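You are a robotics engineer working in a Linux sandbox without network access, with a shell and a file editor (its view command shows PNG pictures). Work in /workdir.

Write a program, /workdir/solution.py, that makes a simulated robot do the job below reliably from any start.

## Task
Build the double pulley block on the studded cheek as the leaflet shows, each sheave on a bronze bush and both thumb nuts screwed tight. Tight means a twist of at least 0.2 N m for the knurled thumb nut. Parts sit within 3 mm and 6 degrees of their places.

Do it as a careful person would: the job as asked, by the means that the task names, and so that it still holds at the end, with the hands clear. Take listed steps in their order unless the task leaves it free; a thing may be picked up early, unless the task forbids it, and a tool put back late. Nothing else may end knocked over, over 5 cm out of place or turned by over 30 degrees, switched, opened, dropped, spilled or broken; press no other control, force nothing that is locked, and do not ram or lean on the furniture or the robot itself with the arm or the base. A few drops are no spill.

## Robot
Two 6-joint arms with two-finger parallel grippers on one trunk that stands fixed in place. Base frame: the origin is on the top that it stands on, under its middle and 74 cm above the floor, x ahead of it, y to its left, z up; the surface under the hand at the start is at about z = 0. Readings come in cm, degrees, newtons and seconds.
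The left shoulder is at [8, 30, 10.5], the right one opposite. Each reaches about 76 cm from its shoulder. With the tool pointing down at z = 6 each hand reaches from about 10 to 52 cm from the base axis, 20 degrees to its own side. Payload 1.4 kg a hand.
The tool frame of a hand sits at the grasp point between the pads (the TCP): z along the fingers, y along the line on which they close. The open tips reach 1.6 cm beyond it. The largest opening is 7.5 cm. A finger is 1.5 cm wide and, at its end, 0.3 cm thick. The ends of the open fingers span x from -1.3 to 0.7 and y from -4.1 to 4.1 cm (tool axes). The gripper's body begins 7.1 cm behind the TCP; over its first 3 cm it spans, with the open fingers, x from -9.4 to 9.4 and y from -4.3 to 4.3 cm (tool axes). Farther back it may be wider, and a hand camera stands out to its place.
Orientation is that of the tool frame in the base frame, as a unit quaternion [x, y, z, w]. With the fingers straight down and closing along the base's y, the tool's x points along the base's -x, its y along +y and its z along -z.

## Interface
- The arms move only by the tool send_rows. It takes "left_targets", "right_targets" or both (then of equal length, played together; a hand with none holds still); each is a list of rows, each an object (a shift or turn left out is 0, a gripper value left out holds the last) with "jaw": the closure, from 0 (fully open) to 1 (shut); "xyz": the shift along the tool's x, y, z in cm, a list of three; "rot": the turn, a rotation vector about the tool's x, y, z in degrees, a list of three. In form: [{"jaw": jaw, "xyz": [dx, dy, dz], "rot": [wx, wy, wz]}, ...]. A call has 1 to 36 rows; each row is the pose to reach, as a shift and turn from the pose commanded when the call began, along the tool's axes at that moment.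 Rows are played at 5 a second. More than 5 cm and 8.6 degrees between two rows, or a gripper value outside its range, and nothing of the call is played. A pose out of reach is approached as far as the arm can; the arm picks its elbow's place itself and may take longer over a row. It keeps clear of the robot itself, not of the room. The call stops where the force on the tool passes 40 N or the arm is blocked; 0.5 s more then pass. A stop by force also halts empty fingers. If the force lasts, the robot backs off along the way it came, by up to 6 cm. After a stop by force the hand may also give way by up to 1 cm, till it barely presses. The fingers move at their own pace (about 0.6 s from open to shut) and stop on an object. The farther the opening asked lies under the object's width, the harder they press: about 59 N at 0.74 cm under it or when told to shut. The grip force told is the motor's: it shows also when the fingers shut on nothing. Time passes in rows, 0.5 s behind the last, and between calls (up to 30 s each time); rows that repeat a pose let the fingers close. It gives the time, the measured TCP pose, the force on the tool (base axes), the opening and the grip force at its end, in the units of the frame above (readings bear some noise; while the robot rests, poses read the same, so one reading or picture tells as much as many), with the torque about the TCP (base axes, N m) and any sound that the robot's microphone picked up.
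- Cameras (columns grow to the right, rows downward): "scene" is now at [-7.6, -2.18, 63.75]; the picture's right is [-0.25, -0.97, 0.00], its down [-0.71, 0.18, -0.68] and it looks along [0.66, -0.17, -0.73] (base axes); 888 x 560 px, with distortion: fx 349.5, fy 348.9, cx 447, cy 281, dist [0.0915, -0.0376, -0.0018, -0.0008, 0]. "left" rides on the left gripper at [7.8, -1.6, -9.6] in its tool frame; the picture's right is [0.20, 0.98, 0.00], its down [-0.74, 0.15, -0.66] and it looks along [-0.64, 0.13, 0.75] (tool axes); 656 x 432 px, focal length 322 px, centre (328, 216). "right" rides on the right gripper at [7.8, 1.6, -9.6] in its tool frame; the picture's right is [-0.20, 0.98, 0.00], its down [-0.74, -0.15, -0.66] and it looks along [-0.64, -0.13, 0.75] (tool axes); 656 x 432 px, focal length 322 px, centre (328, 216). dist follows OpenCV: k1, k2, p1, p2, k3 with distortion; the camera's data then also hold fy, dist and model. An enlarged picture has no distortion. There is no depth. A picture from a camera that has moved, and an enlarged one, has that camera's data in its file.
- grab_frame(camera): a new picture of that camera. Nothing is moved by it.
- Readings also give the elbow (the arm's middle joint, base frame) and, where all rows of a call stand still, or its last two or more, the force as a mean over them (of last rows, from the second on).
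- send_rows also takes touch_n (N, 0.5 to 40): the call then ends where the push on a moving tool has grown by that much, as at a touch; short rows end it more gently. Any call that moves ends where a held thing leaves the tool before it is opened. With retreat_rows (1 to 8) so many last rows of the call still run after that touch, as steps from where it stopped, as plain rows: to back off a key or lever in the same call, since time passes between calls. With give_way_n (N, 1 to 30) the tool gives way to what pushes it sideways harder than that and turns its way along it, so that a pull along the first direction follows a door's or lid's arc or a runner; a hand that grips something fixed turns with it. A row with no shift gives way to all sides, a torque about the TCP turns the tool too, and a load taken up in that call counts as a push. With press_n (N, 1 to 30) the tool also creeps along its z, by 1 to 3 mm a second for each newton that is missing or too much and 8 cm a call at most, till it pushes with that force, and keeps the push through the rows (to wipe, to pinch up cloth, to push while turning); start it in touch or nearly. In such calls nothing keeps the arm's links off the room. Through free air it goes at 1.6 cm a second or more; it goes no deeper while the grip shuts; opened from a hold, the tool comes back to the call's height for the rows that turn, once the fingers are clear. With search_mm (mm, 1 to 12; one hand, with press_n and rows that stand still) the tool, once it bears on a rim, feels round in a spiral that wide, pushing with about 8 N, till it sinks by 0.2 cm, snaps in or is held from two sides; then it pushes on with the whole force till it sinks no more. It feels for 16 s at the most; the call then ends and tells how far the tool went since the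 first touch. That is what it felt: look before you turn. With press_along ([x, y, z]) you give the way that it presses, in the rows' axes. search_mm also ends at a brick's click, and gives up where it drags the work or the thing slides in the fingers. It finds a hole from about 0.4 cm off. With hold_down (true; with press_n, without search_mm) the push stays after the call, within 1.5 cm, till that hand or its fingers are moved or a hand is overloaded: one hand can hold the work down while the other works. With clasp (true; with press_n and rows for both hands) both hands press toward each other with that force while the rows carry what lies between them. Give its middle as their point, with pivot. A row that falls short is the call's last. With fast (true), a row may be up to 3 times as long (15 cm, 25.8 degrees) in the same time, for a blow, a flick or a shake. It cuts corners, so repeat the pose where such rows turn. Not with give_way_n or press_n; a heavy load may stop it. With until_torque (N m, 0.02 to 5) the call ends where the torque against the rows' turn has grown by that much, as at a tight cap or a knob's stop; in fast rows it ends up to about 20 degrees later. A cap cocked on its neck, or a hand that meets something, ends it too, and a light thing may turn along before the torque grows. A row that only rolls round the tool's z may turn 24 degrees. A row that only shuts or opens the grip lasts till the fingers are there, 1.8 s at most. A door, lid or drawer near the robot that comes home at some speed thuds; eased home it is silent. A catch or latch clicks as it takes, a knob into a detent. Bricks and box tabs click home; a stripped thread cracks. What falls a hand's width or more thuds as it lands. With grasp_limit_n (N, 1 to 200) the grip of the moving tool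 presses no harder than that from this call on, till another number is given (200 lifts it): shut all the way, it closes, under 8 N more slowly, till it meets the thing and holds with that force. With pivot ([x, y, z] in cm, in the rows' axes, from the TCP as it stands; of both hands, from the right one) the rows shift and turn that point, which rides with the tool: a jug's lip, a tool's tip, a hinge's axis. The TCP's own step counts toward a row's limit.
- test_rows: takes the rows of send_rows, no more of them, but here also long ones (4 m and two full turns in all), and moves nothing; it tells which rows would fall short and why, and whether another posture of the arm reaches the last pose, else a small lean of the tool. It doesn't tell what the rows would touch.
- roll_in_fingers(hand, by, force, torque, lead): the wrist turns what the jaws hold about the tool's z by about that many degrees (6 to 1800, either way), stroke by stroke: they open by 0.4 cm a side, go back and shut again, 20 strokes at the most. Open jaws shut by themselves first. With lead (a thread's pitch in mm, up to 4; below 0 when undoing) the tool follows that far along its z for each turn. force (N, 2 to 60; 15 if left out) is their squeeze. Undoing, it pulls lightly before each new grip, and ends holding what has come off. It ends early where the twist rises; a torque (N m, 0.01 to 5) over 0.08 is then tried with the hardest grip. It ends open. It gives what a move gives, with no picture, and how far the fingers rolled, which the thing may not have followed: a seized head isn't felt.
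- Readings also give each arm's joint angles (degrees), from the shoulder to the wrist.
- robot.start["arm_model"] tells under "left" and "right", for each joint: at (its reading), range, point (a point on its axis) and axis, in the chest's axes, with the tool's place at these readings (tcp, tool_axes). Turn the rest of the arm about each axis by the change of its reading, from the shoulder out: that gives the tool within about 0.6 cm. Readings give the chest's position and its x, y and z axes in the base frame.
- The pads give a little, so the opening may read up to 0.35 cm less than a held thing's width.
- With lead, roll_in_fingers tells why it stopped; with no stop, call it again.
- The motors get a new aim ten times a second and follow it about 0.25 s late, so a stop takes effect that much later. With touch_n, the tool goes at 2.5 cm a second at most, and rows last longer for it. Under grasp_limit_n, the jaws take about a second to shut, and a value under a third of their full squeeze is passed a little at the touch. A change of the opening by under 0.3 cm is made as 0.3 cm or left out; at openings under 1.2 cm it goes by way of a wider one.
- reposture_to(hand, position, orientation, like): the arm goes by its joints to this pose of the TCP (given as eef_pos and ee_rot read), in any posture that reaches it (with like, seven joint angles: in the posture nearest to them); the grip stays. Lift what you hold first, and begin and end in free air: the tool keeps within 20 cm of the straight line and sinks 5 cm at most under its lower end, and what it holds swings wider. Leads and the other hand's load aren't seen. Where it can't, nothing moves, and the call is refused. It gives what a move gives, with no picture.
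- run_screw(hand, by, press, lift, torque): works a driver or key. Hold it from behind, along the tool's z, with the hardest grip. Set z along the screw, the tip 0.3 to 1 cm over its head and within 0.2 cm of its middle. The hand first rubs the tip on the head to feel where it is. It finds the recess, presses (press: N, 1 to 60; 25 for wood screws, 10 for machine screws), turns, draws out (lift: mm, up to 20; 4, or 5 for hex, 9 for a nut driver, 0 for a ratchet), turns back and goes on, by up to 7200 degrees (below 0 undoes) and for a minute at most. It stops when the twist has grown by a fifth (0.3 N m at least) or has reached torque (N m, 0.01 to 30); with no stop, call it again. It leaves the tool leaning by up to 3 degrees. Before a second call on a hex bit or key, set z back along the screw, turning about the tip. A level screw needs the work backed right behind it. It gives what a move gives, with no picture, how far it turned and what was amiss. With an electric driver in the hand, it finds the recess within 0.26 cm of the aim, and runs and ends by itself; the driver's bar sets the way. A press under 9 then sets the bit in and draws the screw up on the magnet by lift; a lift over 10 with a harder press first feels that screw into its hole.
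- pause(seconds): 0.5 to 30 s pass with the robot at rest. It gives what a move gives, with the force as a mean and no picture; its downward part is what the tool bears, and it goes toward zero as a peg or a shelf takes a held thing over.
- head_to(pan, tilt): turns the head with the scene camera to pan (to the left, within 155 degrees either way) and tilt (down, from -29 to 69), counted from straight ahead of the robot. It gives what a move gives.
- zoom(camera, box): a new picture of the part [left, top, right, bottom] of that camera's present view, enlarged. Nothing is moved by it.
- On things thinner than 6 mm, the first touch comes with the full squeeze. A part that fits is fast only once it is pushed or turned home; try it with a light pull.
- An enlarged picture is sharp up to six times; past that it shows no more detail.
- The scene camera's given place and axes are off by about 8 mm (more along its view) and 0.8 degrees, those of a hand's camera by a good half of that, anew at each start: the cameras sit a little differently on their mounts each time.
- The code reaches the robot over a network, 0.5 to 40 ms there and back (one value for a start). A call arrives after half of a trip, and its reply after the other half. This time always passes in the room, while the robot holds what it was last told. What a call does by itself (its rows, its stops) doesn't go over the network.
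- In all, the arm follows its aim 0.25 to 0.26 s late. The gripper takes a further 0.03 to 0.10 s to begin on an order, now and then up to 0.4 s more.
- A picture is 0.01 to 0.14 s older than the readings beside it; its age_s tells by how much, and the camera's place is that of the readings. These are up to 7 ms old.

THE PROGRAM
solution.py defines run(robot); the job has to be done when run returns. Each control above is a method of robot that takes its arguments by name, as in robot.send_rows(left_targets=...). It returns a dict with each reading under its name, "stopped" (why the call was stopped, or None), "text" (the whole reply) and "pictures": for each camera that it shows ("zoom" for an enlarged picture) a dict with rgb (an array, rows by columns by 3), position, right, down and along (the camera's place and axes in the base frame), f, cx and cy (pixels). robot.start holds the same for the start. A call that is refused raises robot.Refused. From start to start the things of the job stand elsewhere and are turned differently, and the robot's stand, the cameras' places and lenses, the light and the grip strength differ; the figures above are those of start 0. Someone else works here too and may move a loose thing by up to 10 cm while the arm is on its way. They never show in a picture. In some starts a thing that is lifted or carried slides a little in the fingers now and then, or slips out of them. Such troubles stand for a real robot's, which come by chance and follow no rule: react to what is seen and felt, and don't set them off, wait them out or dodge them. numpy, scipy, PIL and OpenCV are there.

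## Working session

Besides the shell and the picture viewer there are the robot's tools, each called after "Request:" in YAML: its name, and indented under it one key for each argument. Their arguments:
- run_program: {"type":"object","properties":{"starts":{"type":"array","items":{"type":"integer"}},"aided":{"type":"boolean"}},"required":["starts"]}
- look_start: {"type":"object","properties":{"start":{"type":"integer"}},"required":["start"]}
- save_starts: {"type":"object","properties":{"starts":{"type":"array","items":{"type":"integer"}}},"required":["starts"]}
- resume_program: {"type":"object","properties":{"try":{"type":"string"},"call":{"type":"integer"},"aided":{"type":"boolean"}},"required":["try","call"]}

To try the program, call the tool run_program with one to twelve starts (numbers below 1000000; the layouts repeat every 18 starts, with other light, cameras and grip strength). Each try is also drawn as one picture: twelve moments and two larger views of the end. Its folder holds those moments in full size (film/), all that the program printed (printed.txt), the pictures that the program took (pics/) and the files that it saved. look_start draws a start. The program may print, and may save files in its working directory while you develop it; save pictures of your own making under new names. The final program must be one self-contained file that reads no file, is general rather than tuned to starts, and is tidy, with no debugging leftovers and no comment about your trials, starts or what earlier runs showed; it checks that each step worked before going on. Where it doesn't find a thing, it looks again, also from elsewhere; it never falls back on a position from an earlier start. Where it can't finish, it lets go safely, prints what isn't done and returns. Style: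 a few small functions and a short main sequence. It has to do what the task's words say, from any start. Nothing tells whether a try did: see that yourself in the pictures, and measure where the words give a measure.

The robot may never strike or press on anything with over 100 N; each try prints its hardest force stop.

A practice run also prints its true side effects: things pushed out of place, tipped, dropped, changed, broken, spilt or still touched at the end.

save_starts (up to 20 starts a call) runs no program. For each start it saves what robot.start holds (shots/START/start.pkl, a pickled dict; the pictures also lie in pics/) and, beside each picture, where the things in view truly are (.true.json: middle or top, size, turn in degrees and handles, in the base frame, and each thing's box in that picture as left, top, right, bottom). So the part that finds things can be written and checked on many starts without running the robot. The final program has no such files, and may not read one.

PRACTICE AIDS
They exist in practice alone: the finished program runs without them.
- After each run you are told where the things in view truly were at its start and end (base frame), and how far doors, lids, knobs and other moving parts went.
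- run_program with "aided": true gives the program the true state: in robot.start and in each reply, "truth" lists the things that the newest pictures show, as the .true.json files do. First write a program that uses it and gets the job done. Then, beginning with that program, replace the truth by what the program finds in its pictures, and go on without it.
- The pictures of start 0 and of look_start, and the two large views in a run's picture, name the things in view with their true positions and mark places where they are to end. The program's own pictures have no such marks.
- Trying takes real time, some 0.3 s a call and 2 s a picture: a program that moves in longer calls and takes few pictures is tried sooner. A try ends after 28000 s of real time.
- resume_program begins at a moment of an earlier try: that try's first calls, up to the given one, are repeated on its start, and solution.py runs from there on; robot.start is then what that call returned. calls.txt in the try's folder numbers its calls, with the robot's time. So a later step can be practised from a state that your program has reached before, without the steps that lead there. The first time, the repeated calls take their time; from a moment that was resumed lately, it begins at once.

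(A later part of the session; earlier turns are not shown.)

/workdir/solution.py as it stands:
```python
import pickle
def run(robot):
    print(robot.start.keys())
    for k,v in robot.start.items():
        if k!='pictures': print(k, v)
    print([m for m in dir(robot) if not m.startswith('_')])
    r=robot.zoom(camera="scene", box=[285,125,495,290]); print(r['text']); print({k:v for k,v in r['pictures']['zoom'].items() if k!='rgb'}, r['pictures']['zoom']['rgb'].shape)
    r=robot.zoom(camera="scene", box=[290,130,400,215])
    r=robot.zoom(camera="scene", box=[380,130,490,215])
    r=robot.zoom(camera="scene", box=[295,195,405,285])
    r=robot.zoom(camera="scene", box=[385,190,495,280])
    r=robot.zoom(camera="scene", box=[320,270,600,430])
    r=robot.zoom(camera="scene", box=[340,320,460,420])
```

View /tmp/m0.png

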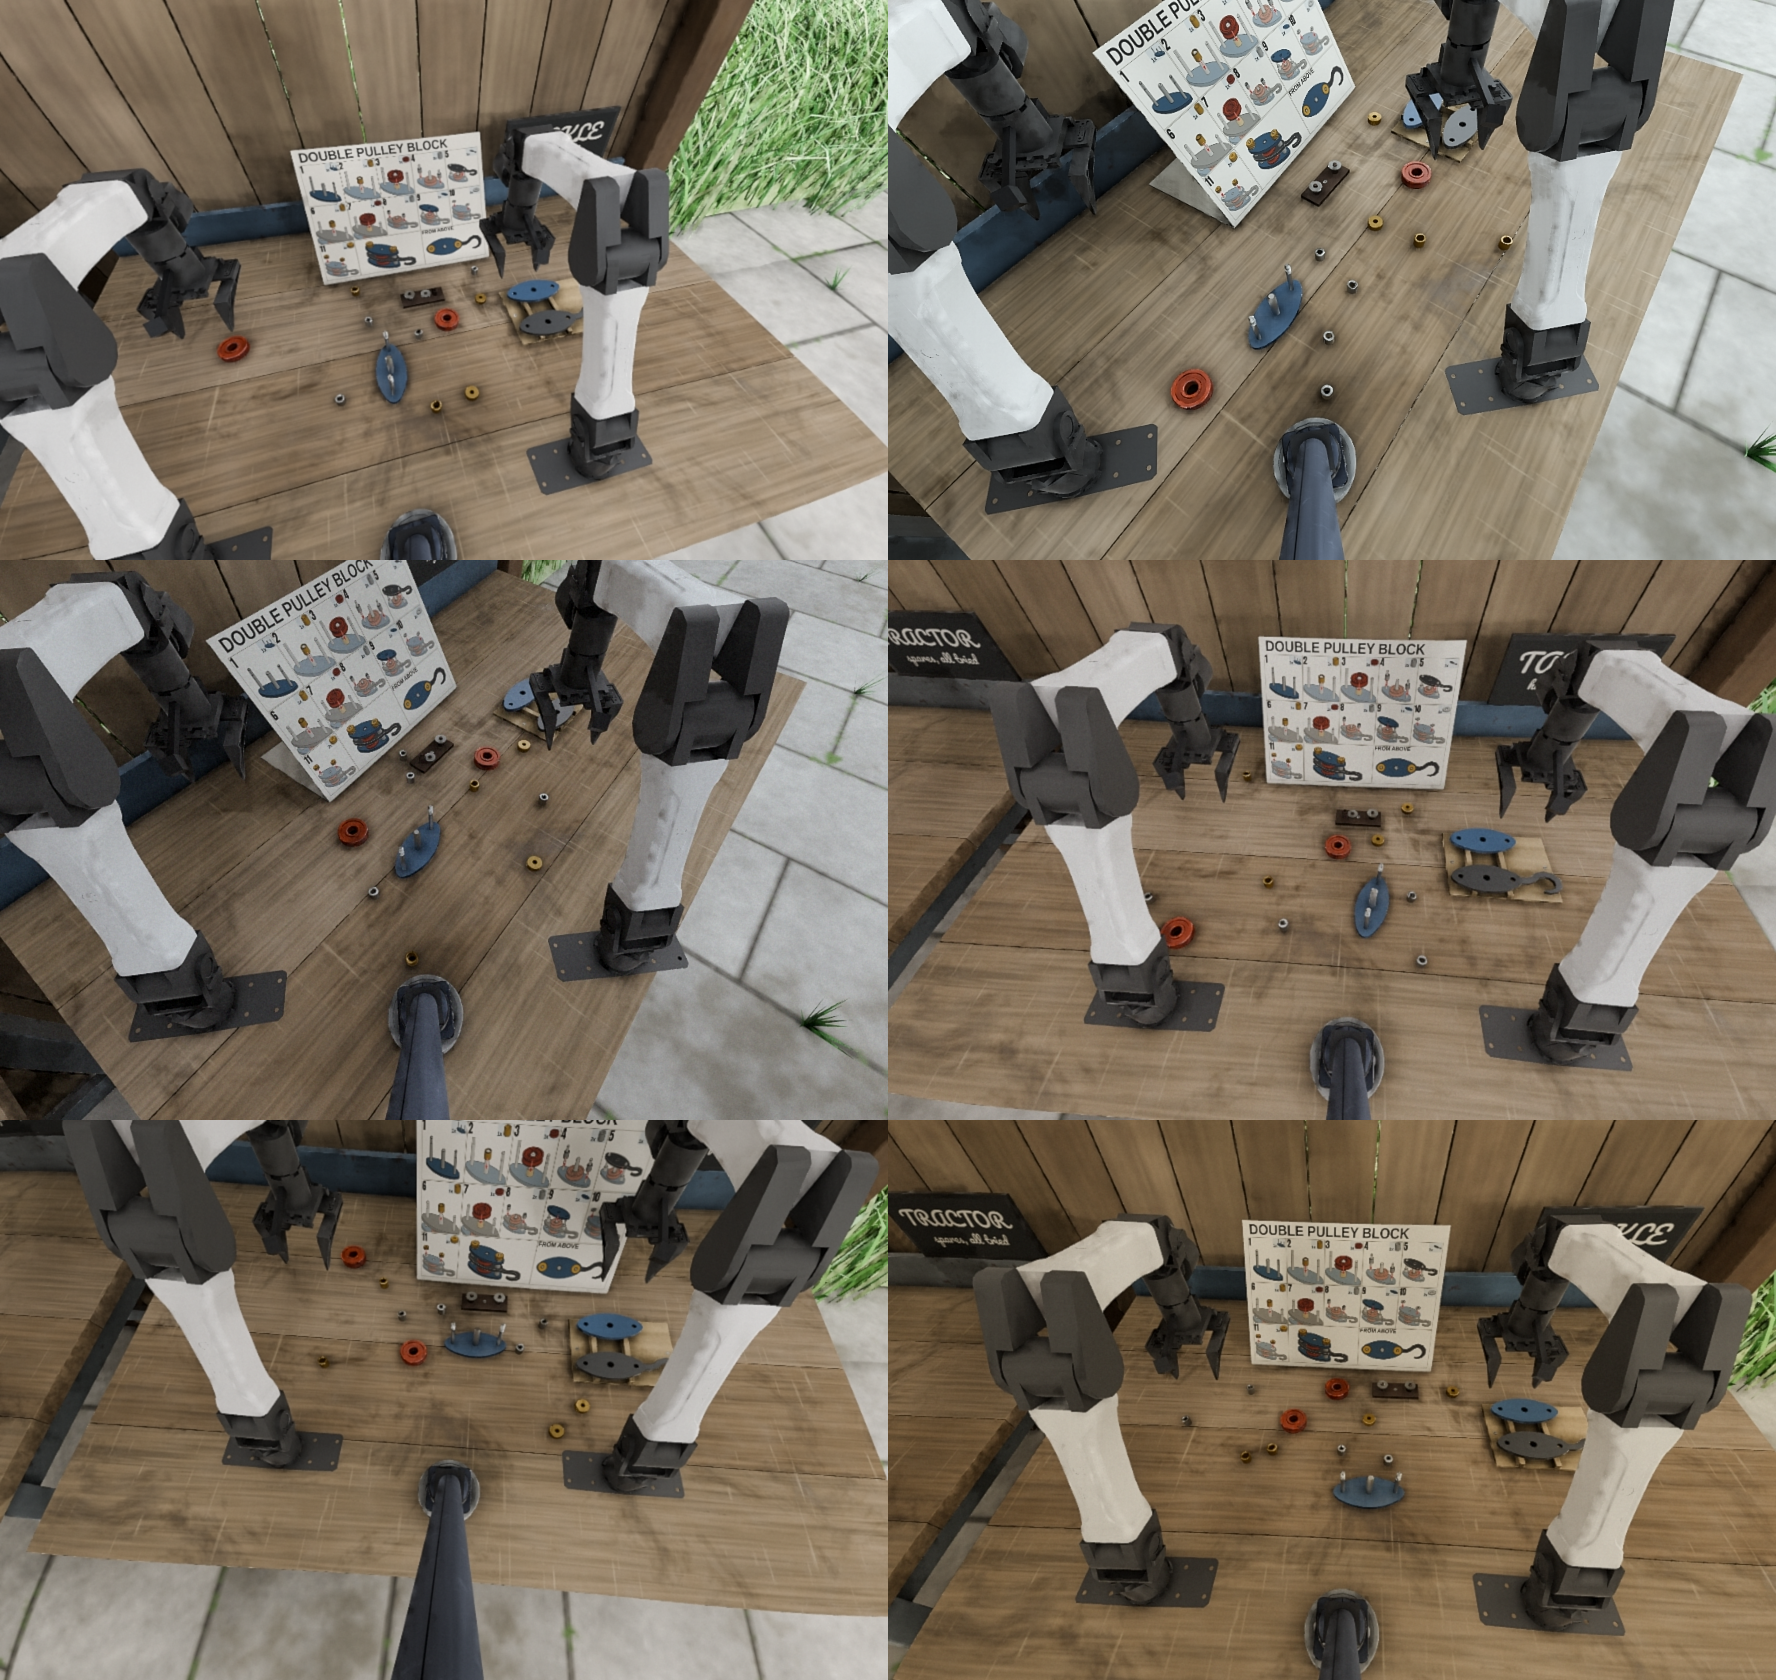

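View /tmp/m1.png

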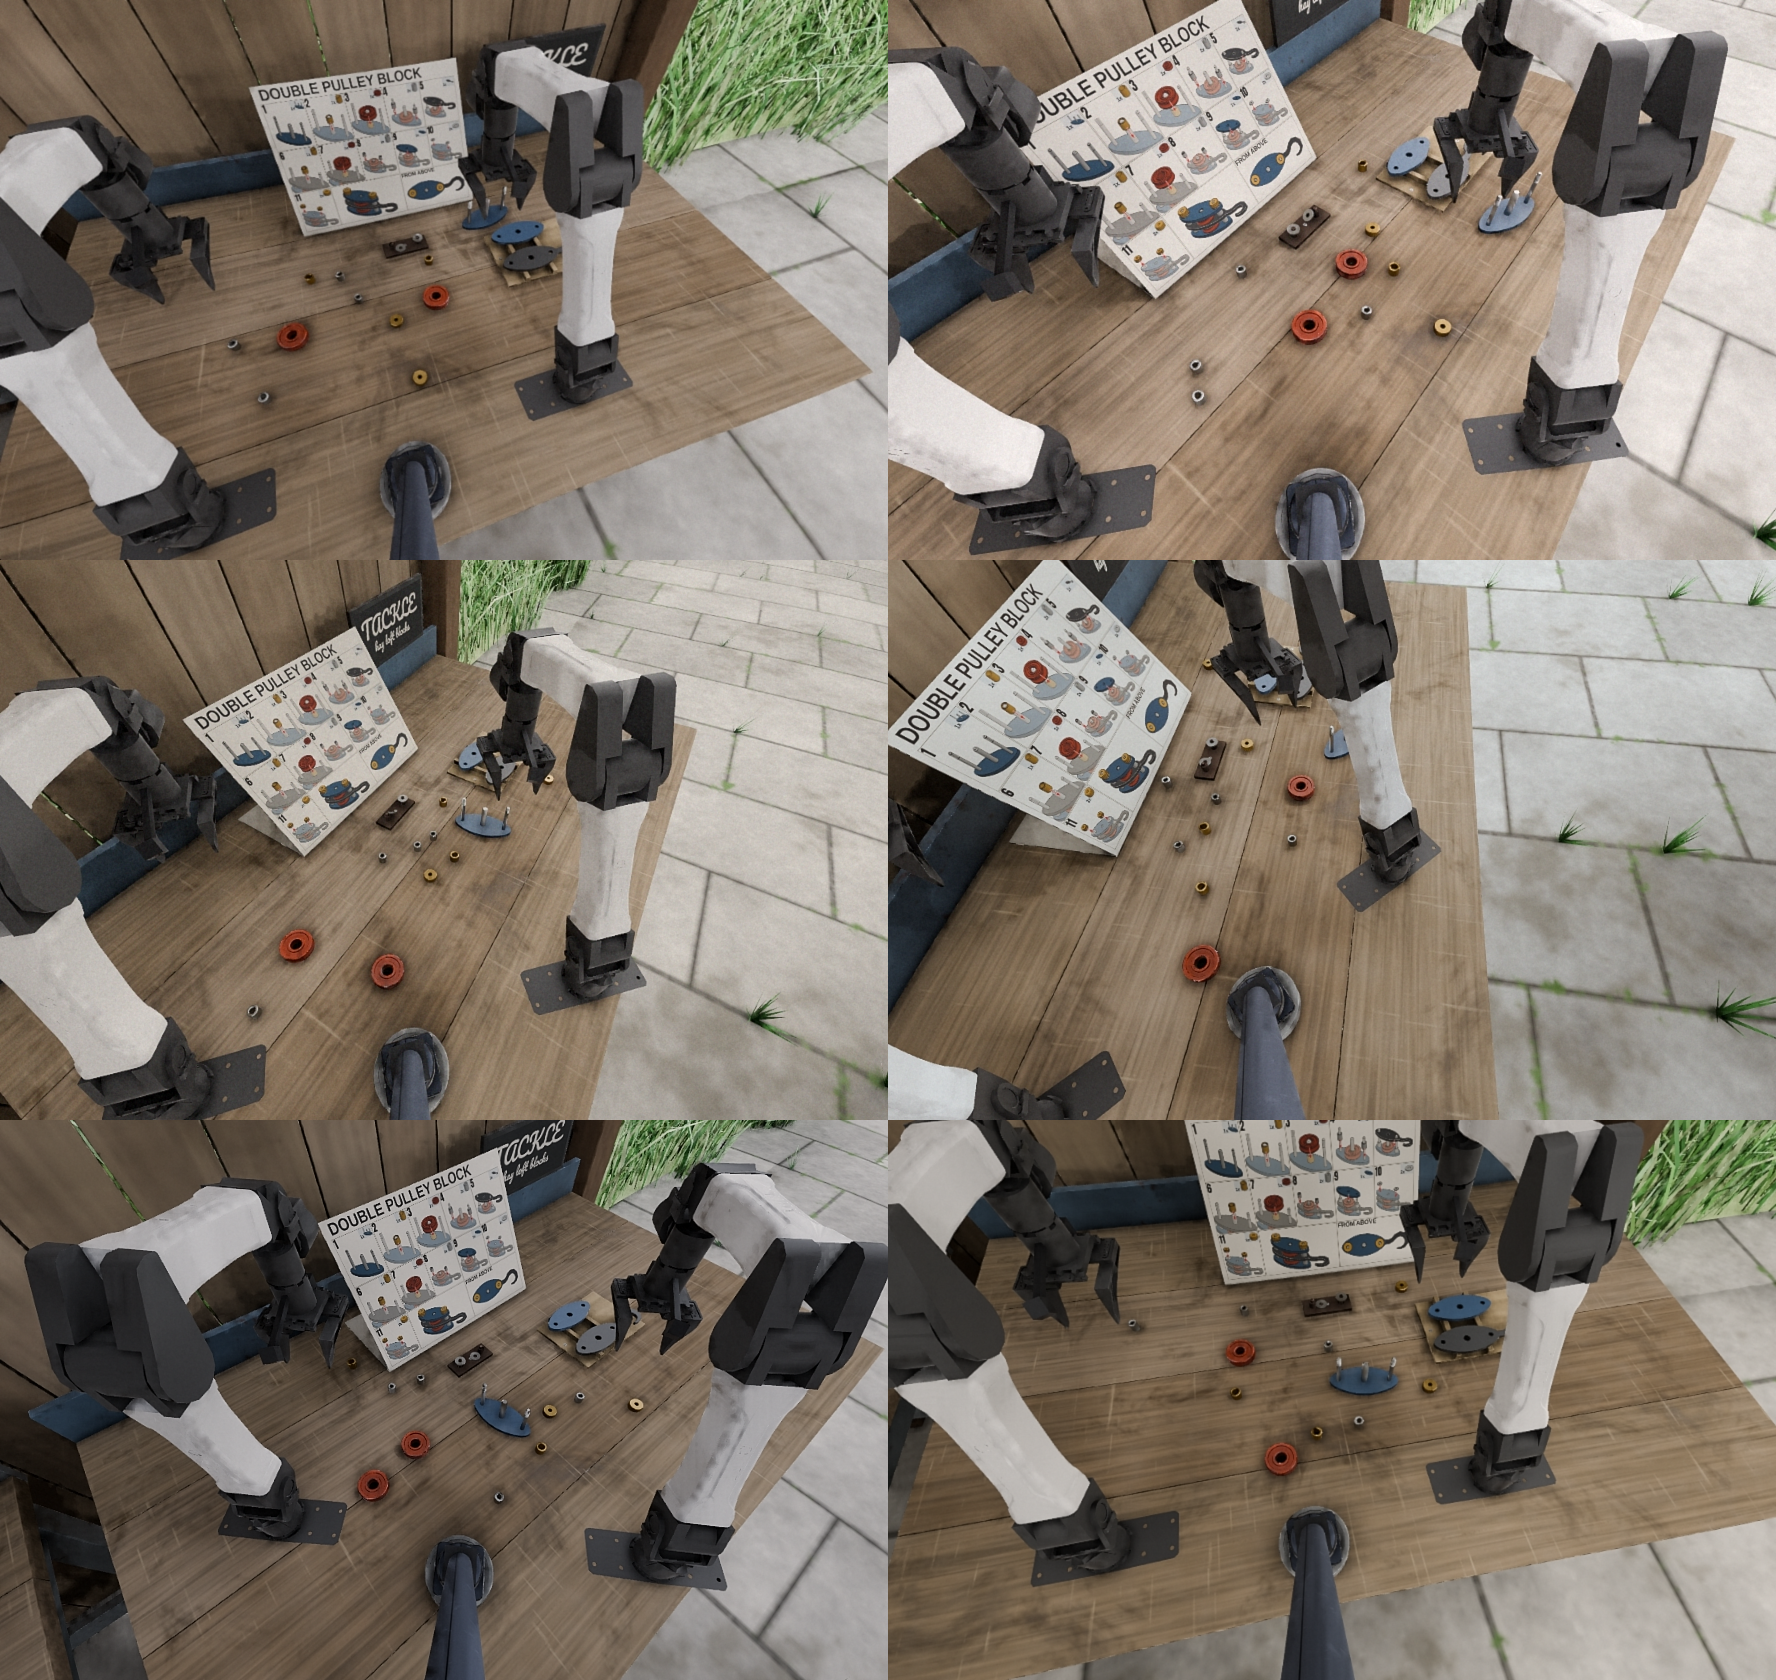

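View /tmp/m2.png

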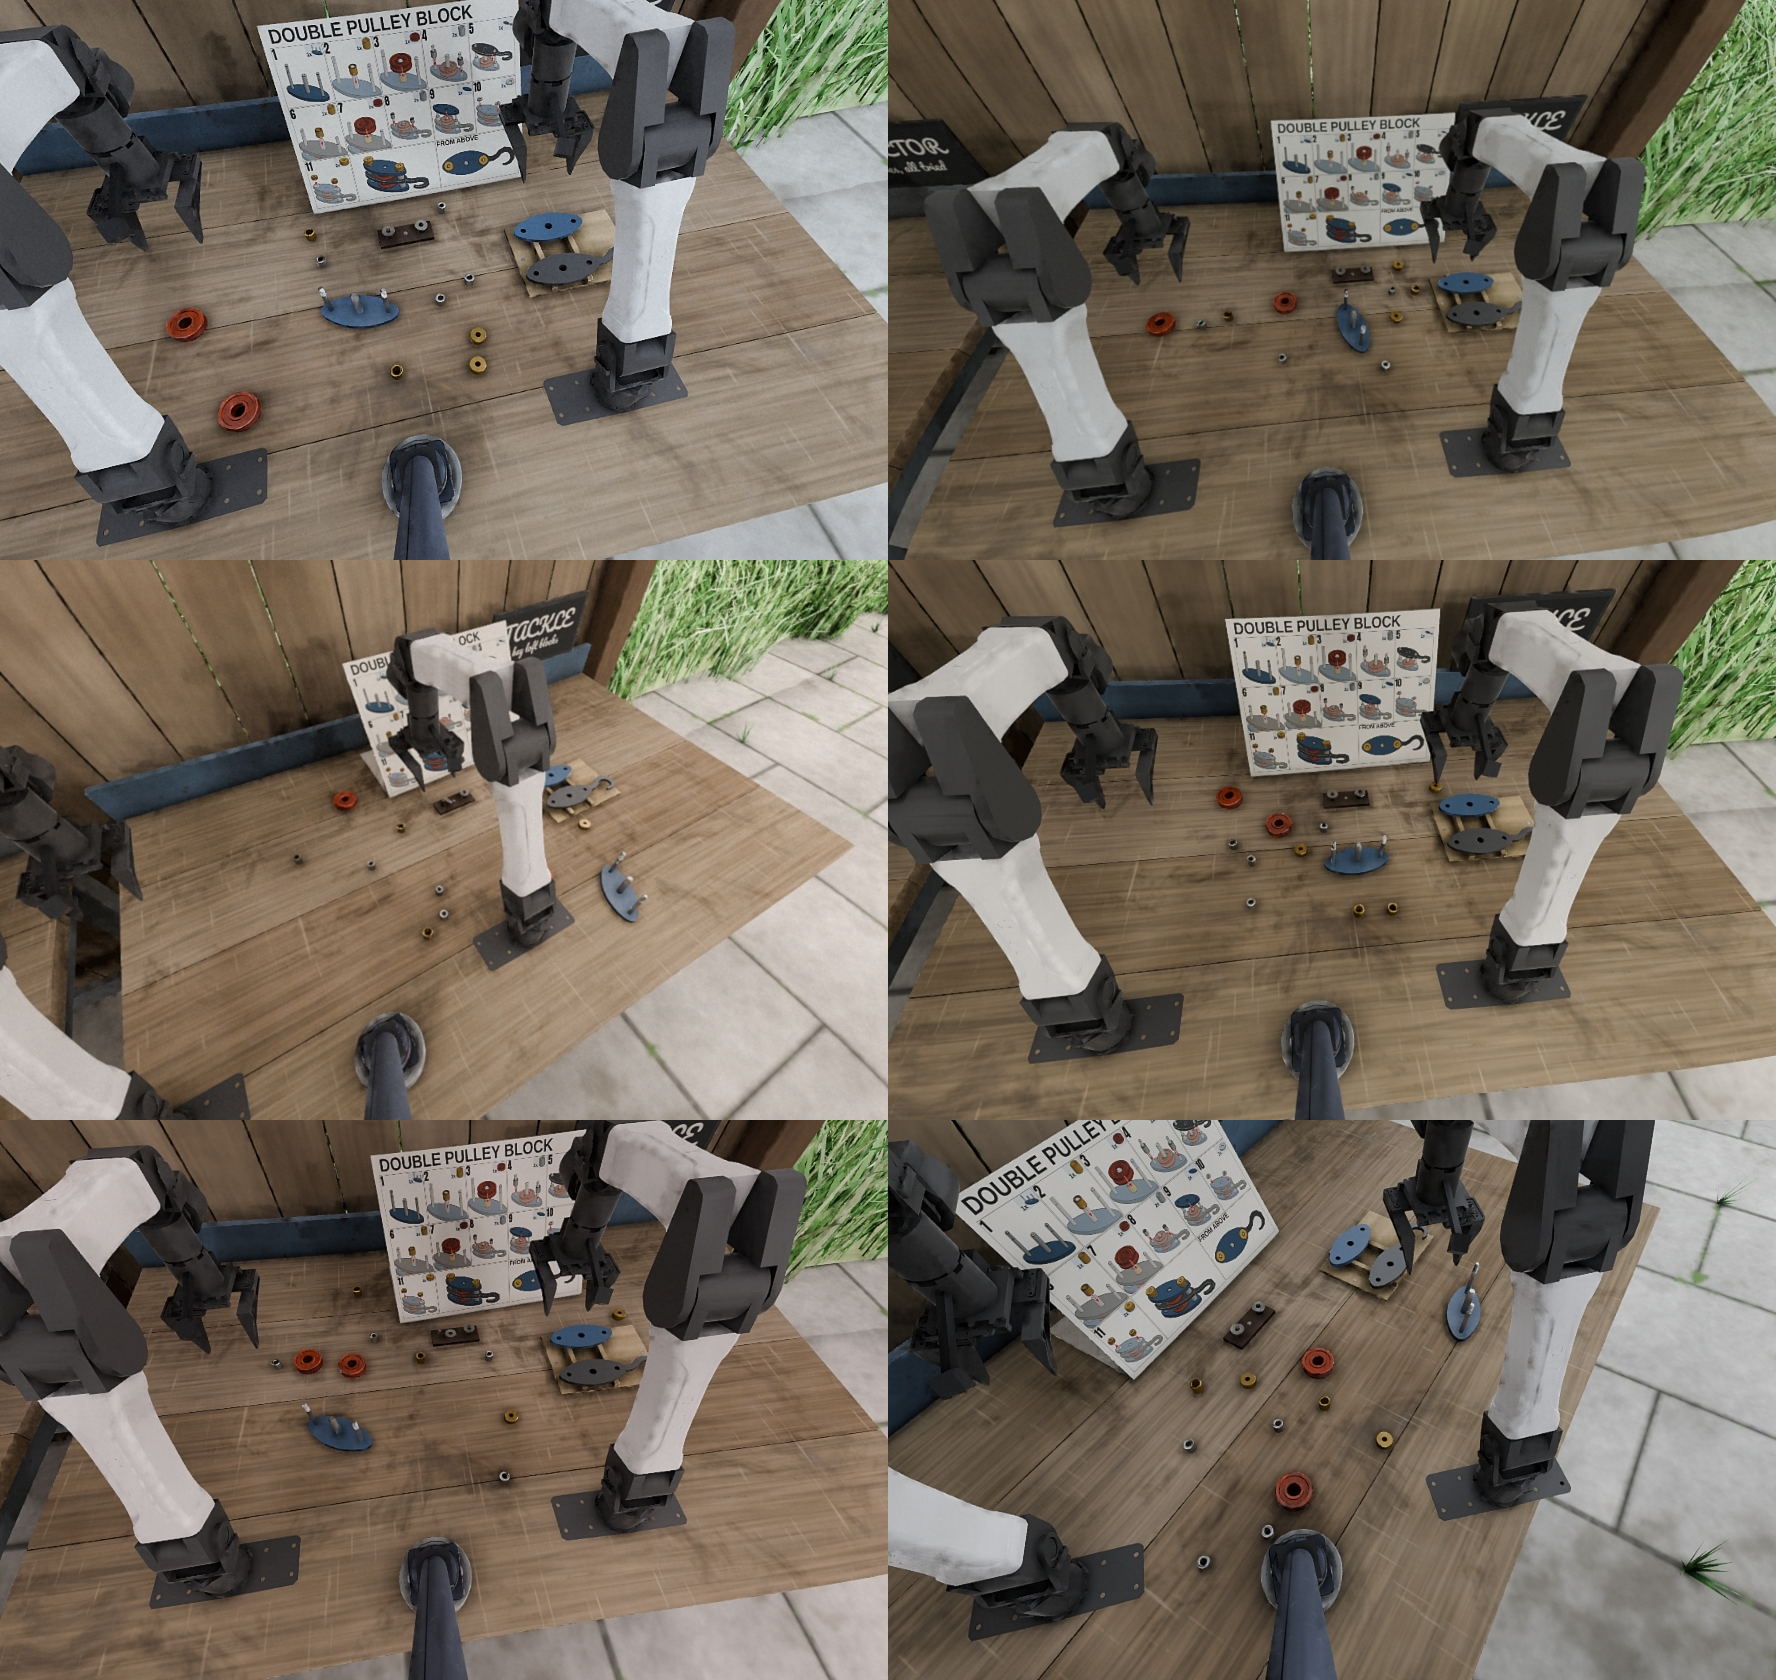

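```bash
cd /workdir; mkdir -p dev; cat > dev/base.py <<'E'
import time, pickle, os
import numpy as np, cv2
from scipy.spatial.transform import Rotation as Rot
np.set_printoptions(precision=2, suppress=True, linewidth=160)
def down(yaw=0., lean=0.):
    """tool down; yaw: heading of -x tool; lean: outward"""
    return (Rot.from_euler('z', yaw, degrees=True)*Rot.from_euler('y', 180-lean, degrees=True)).as_matrix()
class Arm:
    def __init__(s, robot, side):
        s.robot, s.side = robot, side
        s.take(robot.start)
        s.cp, s.cR = s.p.copy(), s.R.copy()
    def take(s, r):
        s.r=r
        s.p=np.array(r[s.side+'_eef_pos']); s.R=Rot.from_quat(r[s.side+'_ee_rot']).as_matrix()
        s.q=np.array(r[s.side+'_joint angles']); s.f=np.array(r[s.side+'_ft_force']); s.open=r[s.side+'_opening']
    def go(s, p, R=None, jaw=None, step=3., hold=0, **kw):
        R = s.cR if R is None else R
        d=s.cR.T@(np.array(p)-s.cp); w=Rot.from_matrix(s.cR.T@R).as_rotvec(degrees=True)
        n=int(max(1,np.ceil(np.linalg.norm(d)/step),np.ceil(np.linalg.norm(w)/8)))
        rows=[dict(xyz=(d*k/n).tolist(), rot=(w*k/n).tolist()) for k in range(1,n+1)]
        rows+= [dict(rows[-1]) for _ in range(hold)]
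        if jaw is not None:
            for r in rows: r['jaw']=jaw
        r=s.robot.send_rows(**{s.side+'_targets':rows}, **kw)
        s.take(r); s.cp=np.array(p,float); s.cR=R
        return r
    def err(s):
        return np.r_[s.p-s.cp, Rot.from_matrix(s.R@s.cR.T).as_rotvec(degrees=True)]
E
cat dev/base.py - > solution.py <<'E'
def run(robot):
    print(os.getcwd(), os.cpu_count(), os.path.exists('/workdir/dev/base.py'))
    a=Arm(robot,'right')
    t=time.time()
    r=a.go([30,-14,14], down(45)); print(r['text']); print(r.keys(), list(r.get('pictures',{}))); print('t',time.time()-t, a.err())
    t=time.time()
    r=a.go([29,-2,14], down(70)); print('t',time.time()-t, a.err(), a.q, r['time'])
    t=time.time(); r=robot.grab_frame(camera='right'); print('t grab',time.time()-t, r['text'], r.keys())
    t=time.time(); r=robot.zoom(camera='right',box=[200,50,450,250]); print('t zoom',time.time()-t, r['text'])
    t=time.time(); r=robot.zoom(camera='scene',box=[330,200,530,420]); print('t zoom',time.time()-t, r['text'])
    p0=a.cp.copy()
    for ax in range(3):
        for k in list(range(1,11))+list(range(9,-11,-1))+list(range(-9,1)):
            p=p0.copy(); p[ax]+=0.1*k
            t=time.time()
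            r=a.go(p)
            print(ax,k,a.p-p0,a.err()[3:],a.q,a.f,round(time.time()-t,2),r['time'])
E
```

```text
(no output)
```

Request:
run_program:
  starts: [0]

```text
start 0: the program ran to its end; ended at 95 s after 125 calls; force stops 0; side effects: none; picture: runs/003_start0/film.png
truly, at the start (base frame, cm): studded cheek middle [29.1, -0.1, 3.9], turned 178.0 degrees; hook plate middle [31.5, -37.9, 2.2], turned -90.0 degrees; top cheek middle [40.7, -35.3, 2.2], turned -90.0 degrees; bronze bush middle [19.9, -7.0, 0.9], turned 19.0 degrees; rope sheave middle [38.5, -13.8, 0.8], turned -9.0 degrees; steel spacer middle [51.5, -24.3, 0.9], turned -141.0 degrees; steel spacer middle [25.6, 9.7, 0.9], turned 48.0 degrees; bronze bush middle [51.7, 5.1, 0.9], turned 147.0 degrees; rope sheave middle [42.2, 29.6, 0.8], turned -131.0 degrees; steel spacer middle [42.1, 3.0, 0.9], turned -108.0 degrees; steel spacer middle [36.2, -7.0, 0.9], turned 90.0 degrees; thick washer middle [46.5, -7.0, 2.3], turned -90.0 degrees; thick washer middle [47.1, -10.9, 0.9], turned -89.0 degrees; knurled thumb nut middle [20.9, -14.1, 0.6], turned -69.0 degrees; knurled thumb nut middle [42.5, -23.1, 0.6], turned 21.0 degrees; pulley leaflet middle [65.8, -8.9, 13.3], turned -90.0 degrees
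truly, at the end (base frame, cm): studded cheek middle [29.1, -0.1, 3.9], turned 178.0 degrees; hook plate middle [31.5, -37.9, 2.2], turned -90.0 degrees; bronze bush middle [19.9, -7.0, 0.9], turned 19.0 degrees; rope sheave middle [38.5, -13.8, 0.8], turned -9.0 degrees; steel spacer middle [25.6, 9.7, 0.9], turned 48.0 degrees; bronze bush middle [51.7, 5.1, 0.9], turned 147.0 degrees; rope sheave middle [42.2, 29.6, 0.8], turned -131.0 degrees; steel spacer middle [42.1, 3.0, 0.9], turned -108.0 degrees; steel spacer middle [36.2, -7.0, 0.9], turned 90.0 degrees; thick washer middle [46.5, -7.0, 2.3], turned -90.0 degrees; thick washer middle [47.1, -10.9, 0.9], turned -89.0 degrees; knurled thumb nut middle [20.9, -14.1, 0.6], turned -69.0 degrees; knurled thumb nut middle [42.5, -23.1, 0.6], turned 21.0 degrees; pulley leaflet middle [65.8, -8.9, 13.3], turned -90.0 degrees
.12 -0.2 ] [ 0.23 -0.12  0.05] [ 52.6  30.5   0.   62.8  86.5  89.9 -17.5] [2.6 2.  0.6] 0.32 78.5
2 0 [-0.03 -0.11 -0.34] [ 0.16 -0.03  0.05] [ 52.6  30.5   0.   63.1  86.3  89.9 -17.5] [1.1 1.1 1. ] 0.3 79.3
2 -1 [-0.11 -0.13 -0.54] [-0.07  0.09  0.21] [ 52.7  30.5   0.   63.6  86.   89.9 -17.5] [-3.7 -5.  -2.2] 0.83 80.2
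2 -2 [-0.11 -0.1  -0.5 ] [ 0.07 -0.09  0.21] [ 52.7  30.4   0.   63.6  85.9  89.9 -17.5] [3.  2.8 0.4] 0.32 81.0
2 -3 [-0.03 -0.11 -0.69] [ 0.07 -0.09  0.05] [ 52.6  30.5   0.   64.   85.5  89.9 -17.5] [-0.4  0.1  1.6] 0.34 81.7
2 -4 [-0.06 -0.11 -0.77] [0.03 0.16 0.05] [ 52.6  30.4   0.   64.2  85.4  89.9 -17.5] [1.8 1.6 1.4] 0.31 82.5
2 -5 [-0.07 -0.15 -0.89] [0.03 0.16 0.05] [ 52.6  30.3   0.   64.6  85.   89.9 -17.4] [1.8 2.  0.5] 0.34 83.2
2 -6 [-0.1  -0.14 -1.01] [0.03 0.16 0.05] [ 52.6  30.3   0.   65.   84.7  89.9 -17.4] [ 1.5  0.7 -0.1] 0.34 84.0
2 -7 [-0.13 -0.17 -1.13] [-0.07  0.09  0.05] [ 52.7  30.1   0.   65.5  84.4  89.9 -17.4] [-0.7 -1.2 -0.6] 0.34 84.7
2 -8 [-0.11 -0.11 -1.18] [ 0.16 -0.03  0.05] [ 52.7  30.1   0.   65.6  84.2  89.9 -17.4] [1.4 1.2 1.8] 0.75 85.5
2 -9 [-0.11 -0.11 -1.18] [ 0.16 -0.03  0.05] [ 52.7  30.1   0.   65.6  84.2  89.9 -17.4] [ 0.  -0.2  0.2] 0.32 86.2
2 -10 [-0.05 -0.1  -1.31] [ 0.16 -0.03  0.05] [ 52.6  30.1   0.   65.9  83.8  89.9 -17.4] [2.4 3.7 1. ] 0.32 87.0
2 -9 [-0.05 -0.13 -1.31] [ 0.16 -0.03  0.05] [ 52.6  30.1   0.   65.9  83.9  89.9 -17.4] [ 0.2 -0.3 -0.6] 0.32 87.8
2 -8 [-0.07 -0.14 -1.31] [0.03 0.16 0.05] [ 52.6  30.1   0.   65.9  84.   89.9 -17.4] [-0.8 -1.7 -1.3] 0.46 88.5
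2 -7 [-0.09 -0.18 -1.26] [0.03 0.16 0.05] [ 52.6  30.1   0.   65.8  84.1  89.9 -17.4] [-0.9 -0.3 -2. ] 0.38 89.2
2 -6 [-0.07 -0.12 -1.11] [ 0.16 -0.03  0.05] [ 52.6  30.1   0.   65.4  84.3  89.9 -17.4] [-1.2 -1.3 -1.5] 0.38 90.0
2 -5 [-0.05 -0.19 -1.  ] [ 0.16 -0.03  0.05] [ 52.6  30.1   0.   65.2  84.6  89.9 -17.4] [-3.5 -3.4 -4.4] 0.92 90.8
2 -4 [-0.07 -0.15 -1.  ] [ 0.16 -0.03  0.05] [ 52.6  30.1   0.   65.2  84.6  89.9 -17.4] [-0.2 -0.8 -2.2] 0.32 91.5
2 -3 [-0.02 -0.15 -0.75] [ 0.32 -0.06  0.05] [ 52.6  30.1   0.   64.6  85.   89.9 -17.5] [ 0.5 -0.4 -1.2] 0.33 92.2
2 -2 [-0.09 -0.13 -0.64] [ 0.32 -0.06  0.05] [ 52.7  30.1   0.   64.4  85.3  89.9 -17.4] [-2.1 -1.9 -2.6] 0.34 93.0
2 -1 [-0.06 -0.14 -0.55] [ 0.32 -0.06  0.05] [ 52.6  30.1   0.   64.1  85.4  89.9 -17.4] [-0.7 -1.3 -1.6] 0.32 93.8
2 0 [-0.06 -0.17 -0.44] [ 0.32 -0.06  0.05] [ 52.6  30.1   0.   63.9  85.7  89.9 -17.4] [-1.5 -1.7 -0.2] 0.33 94.5
```

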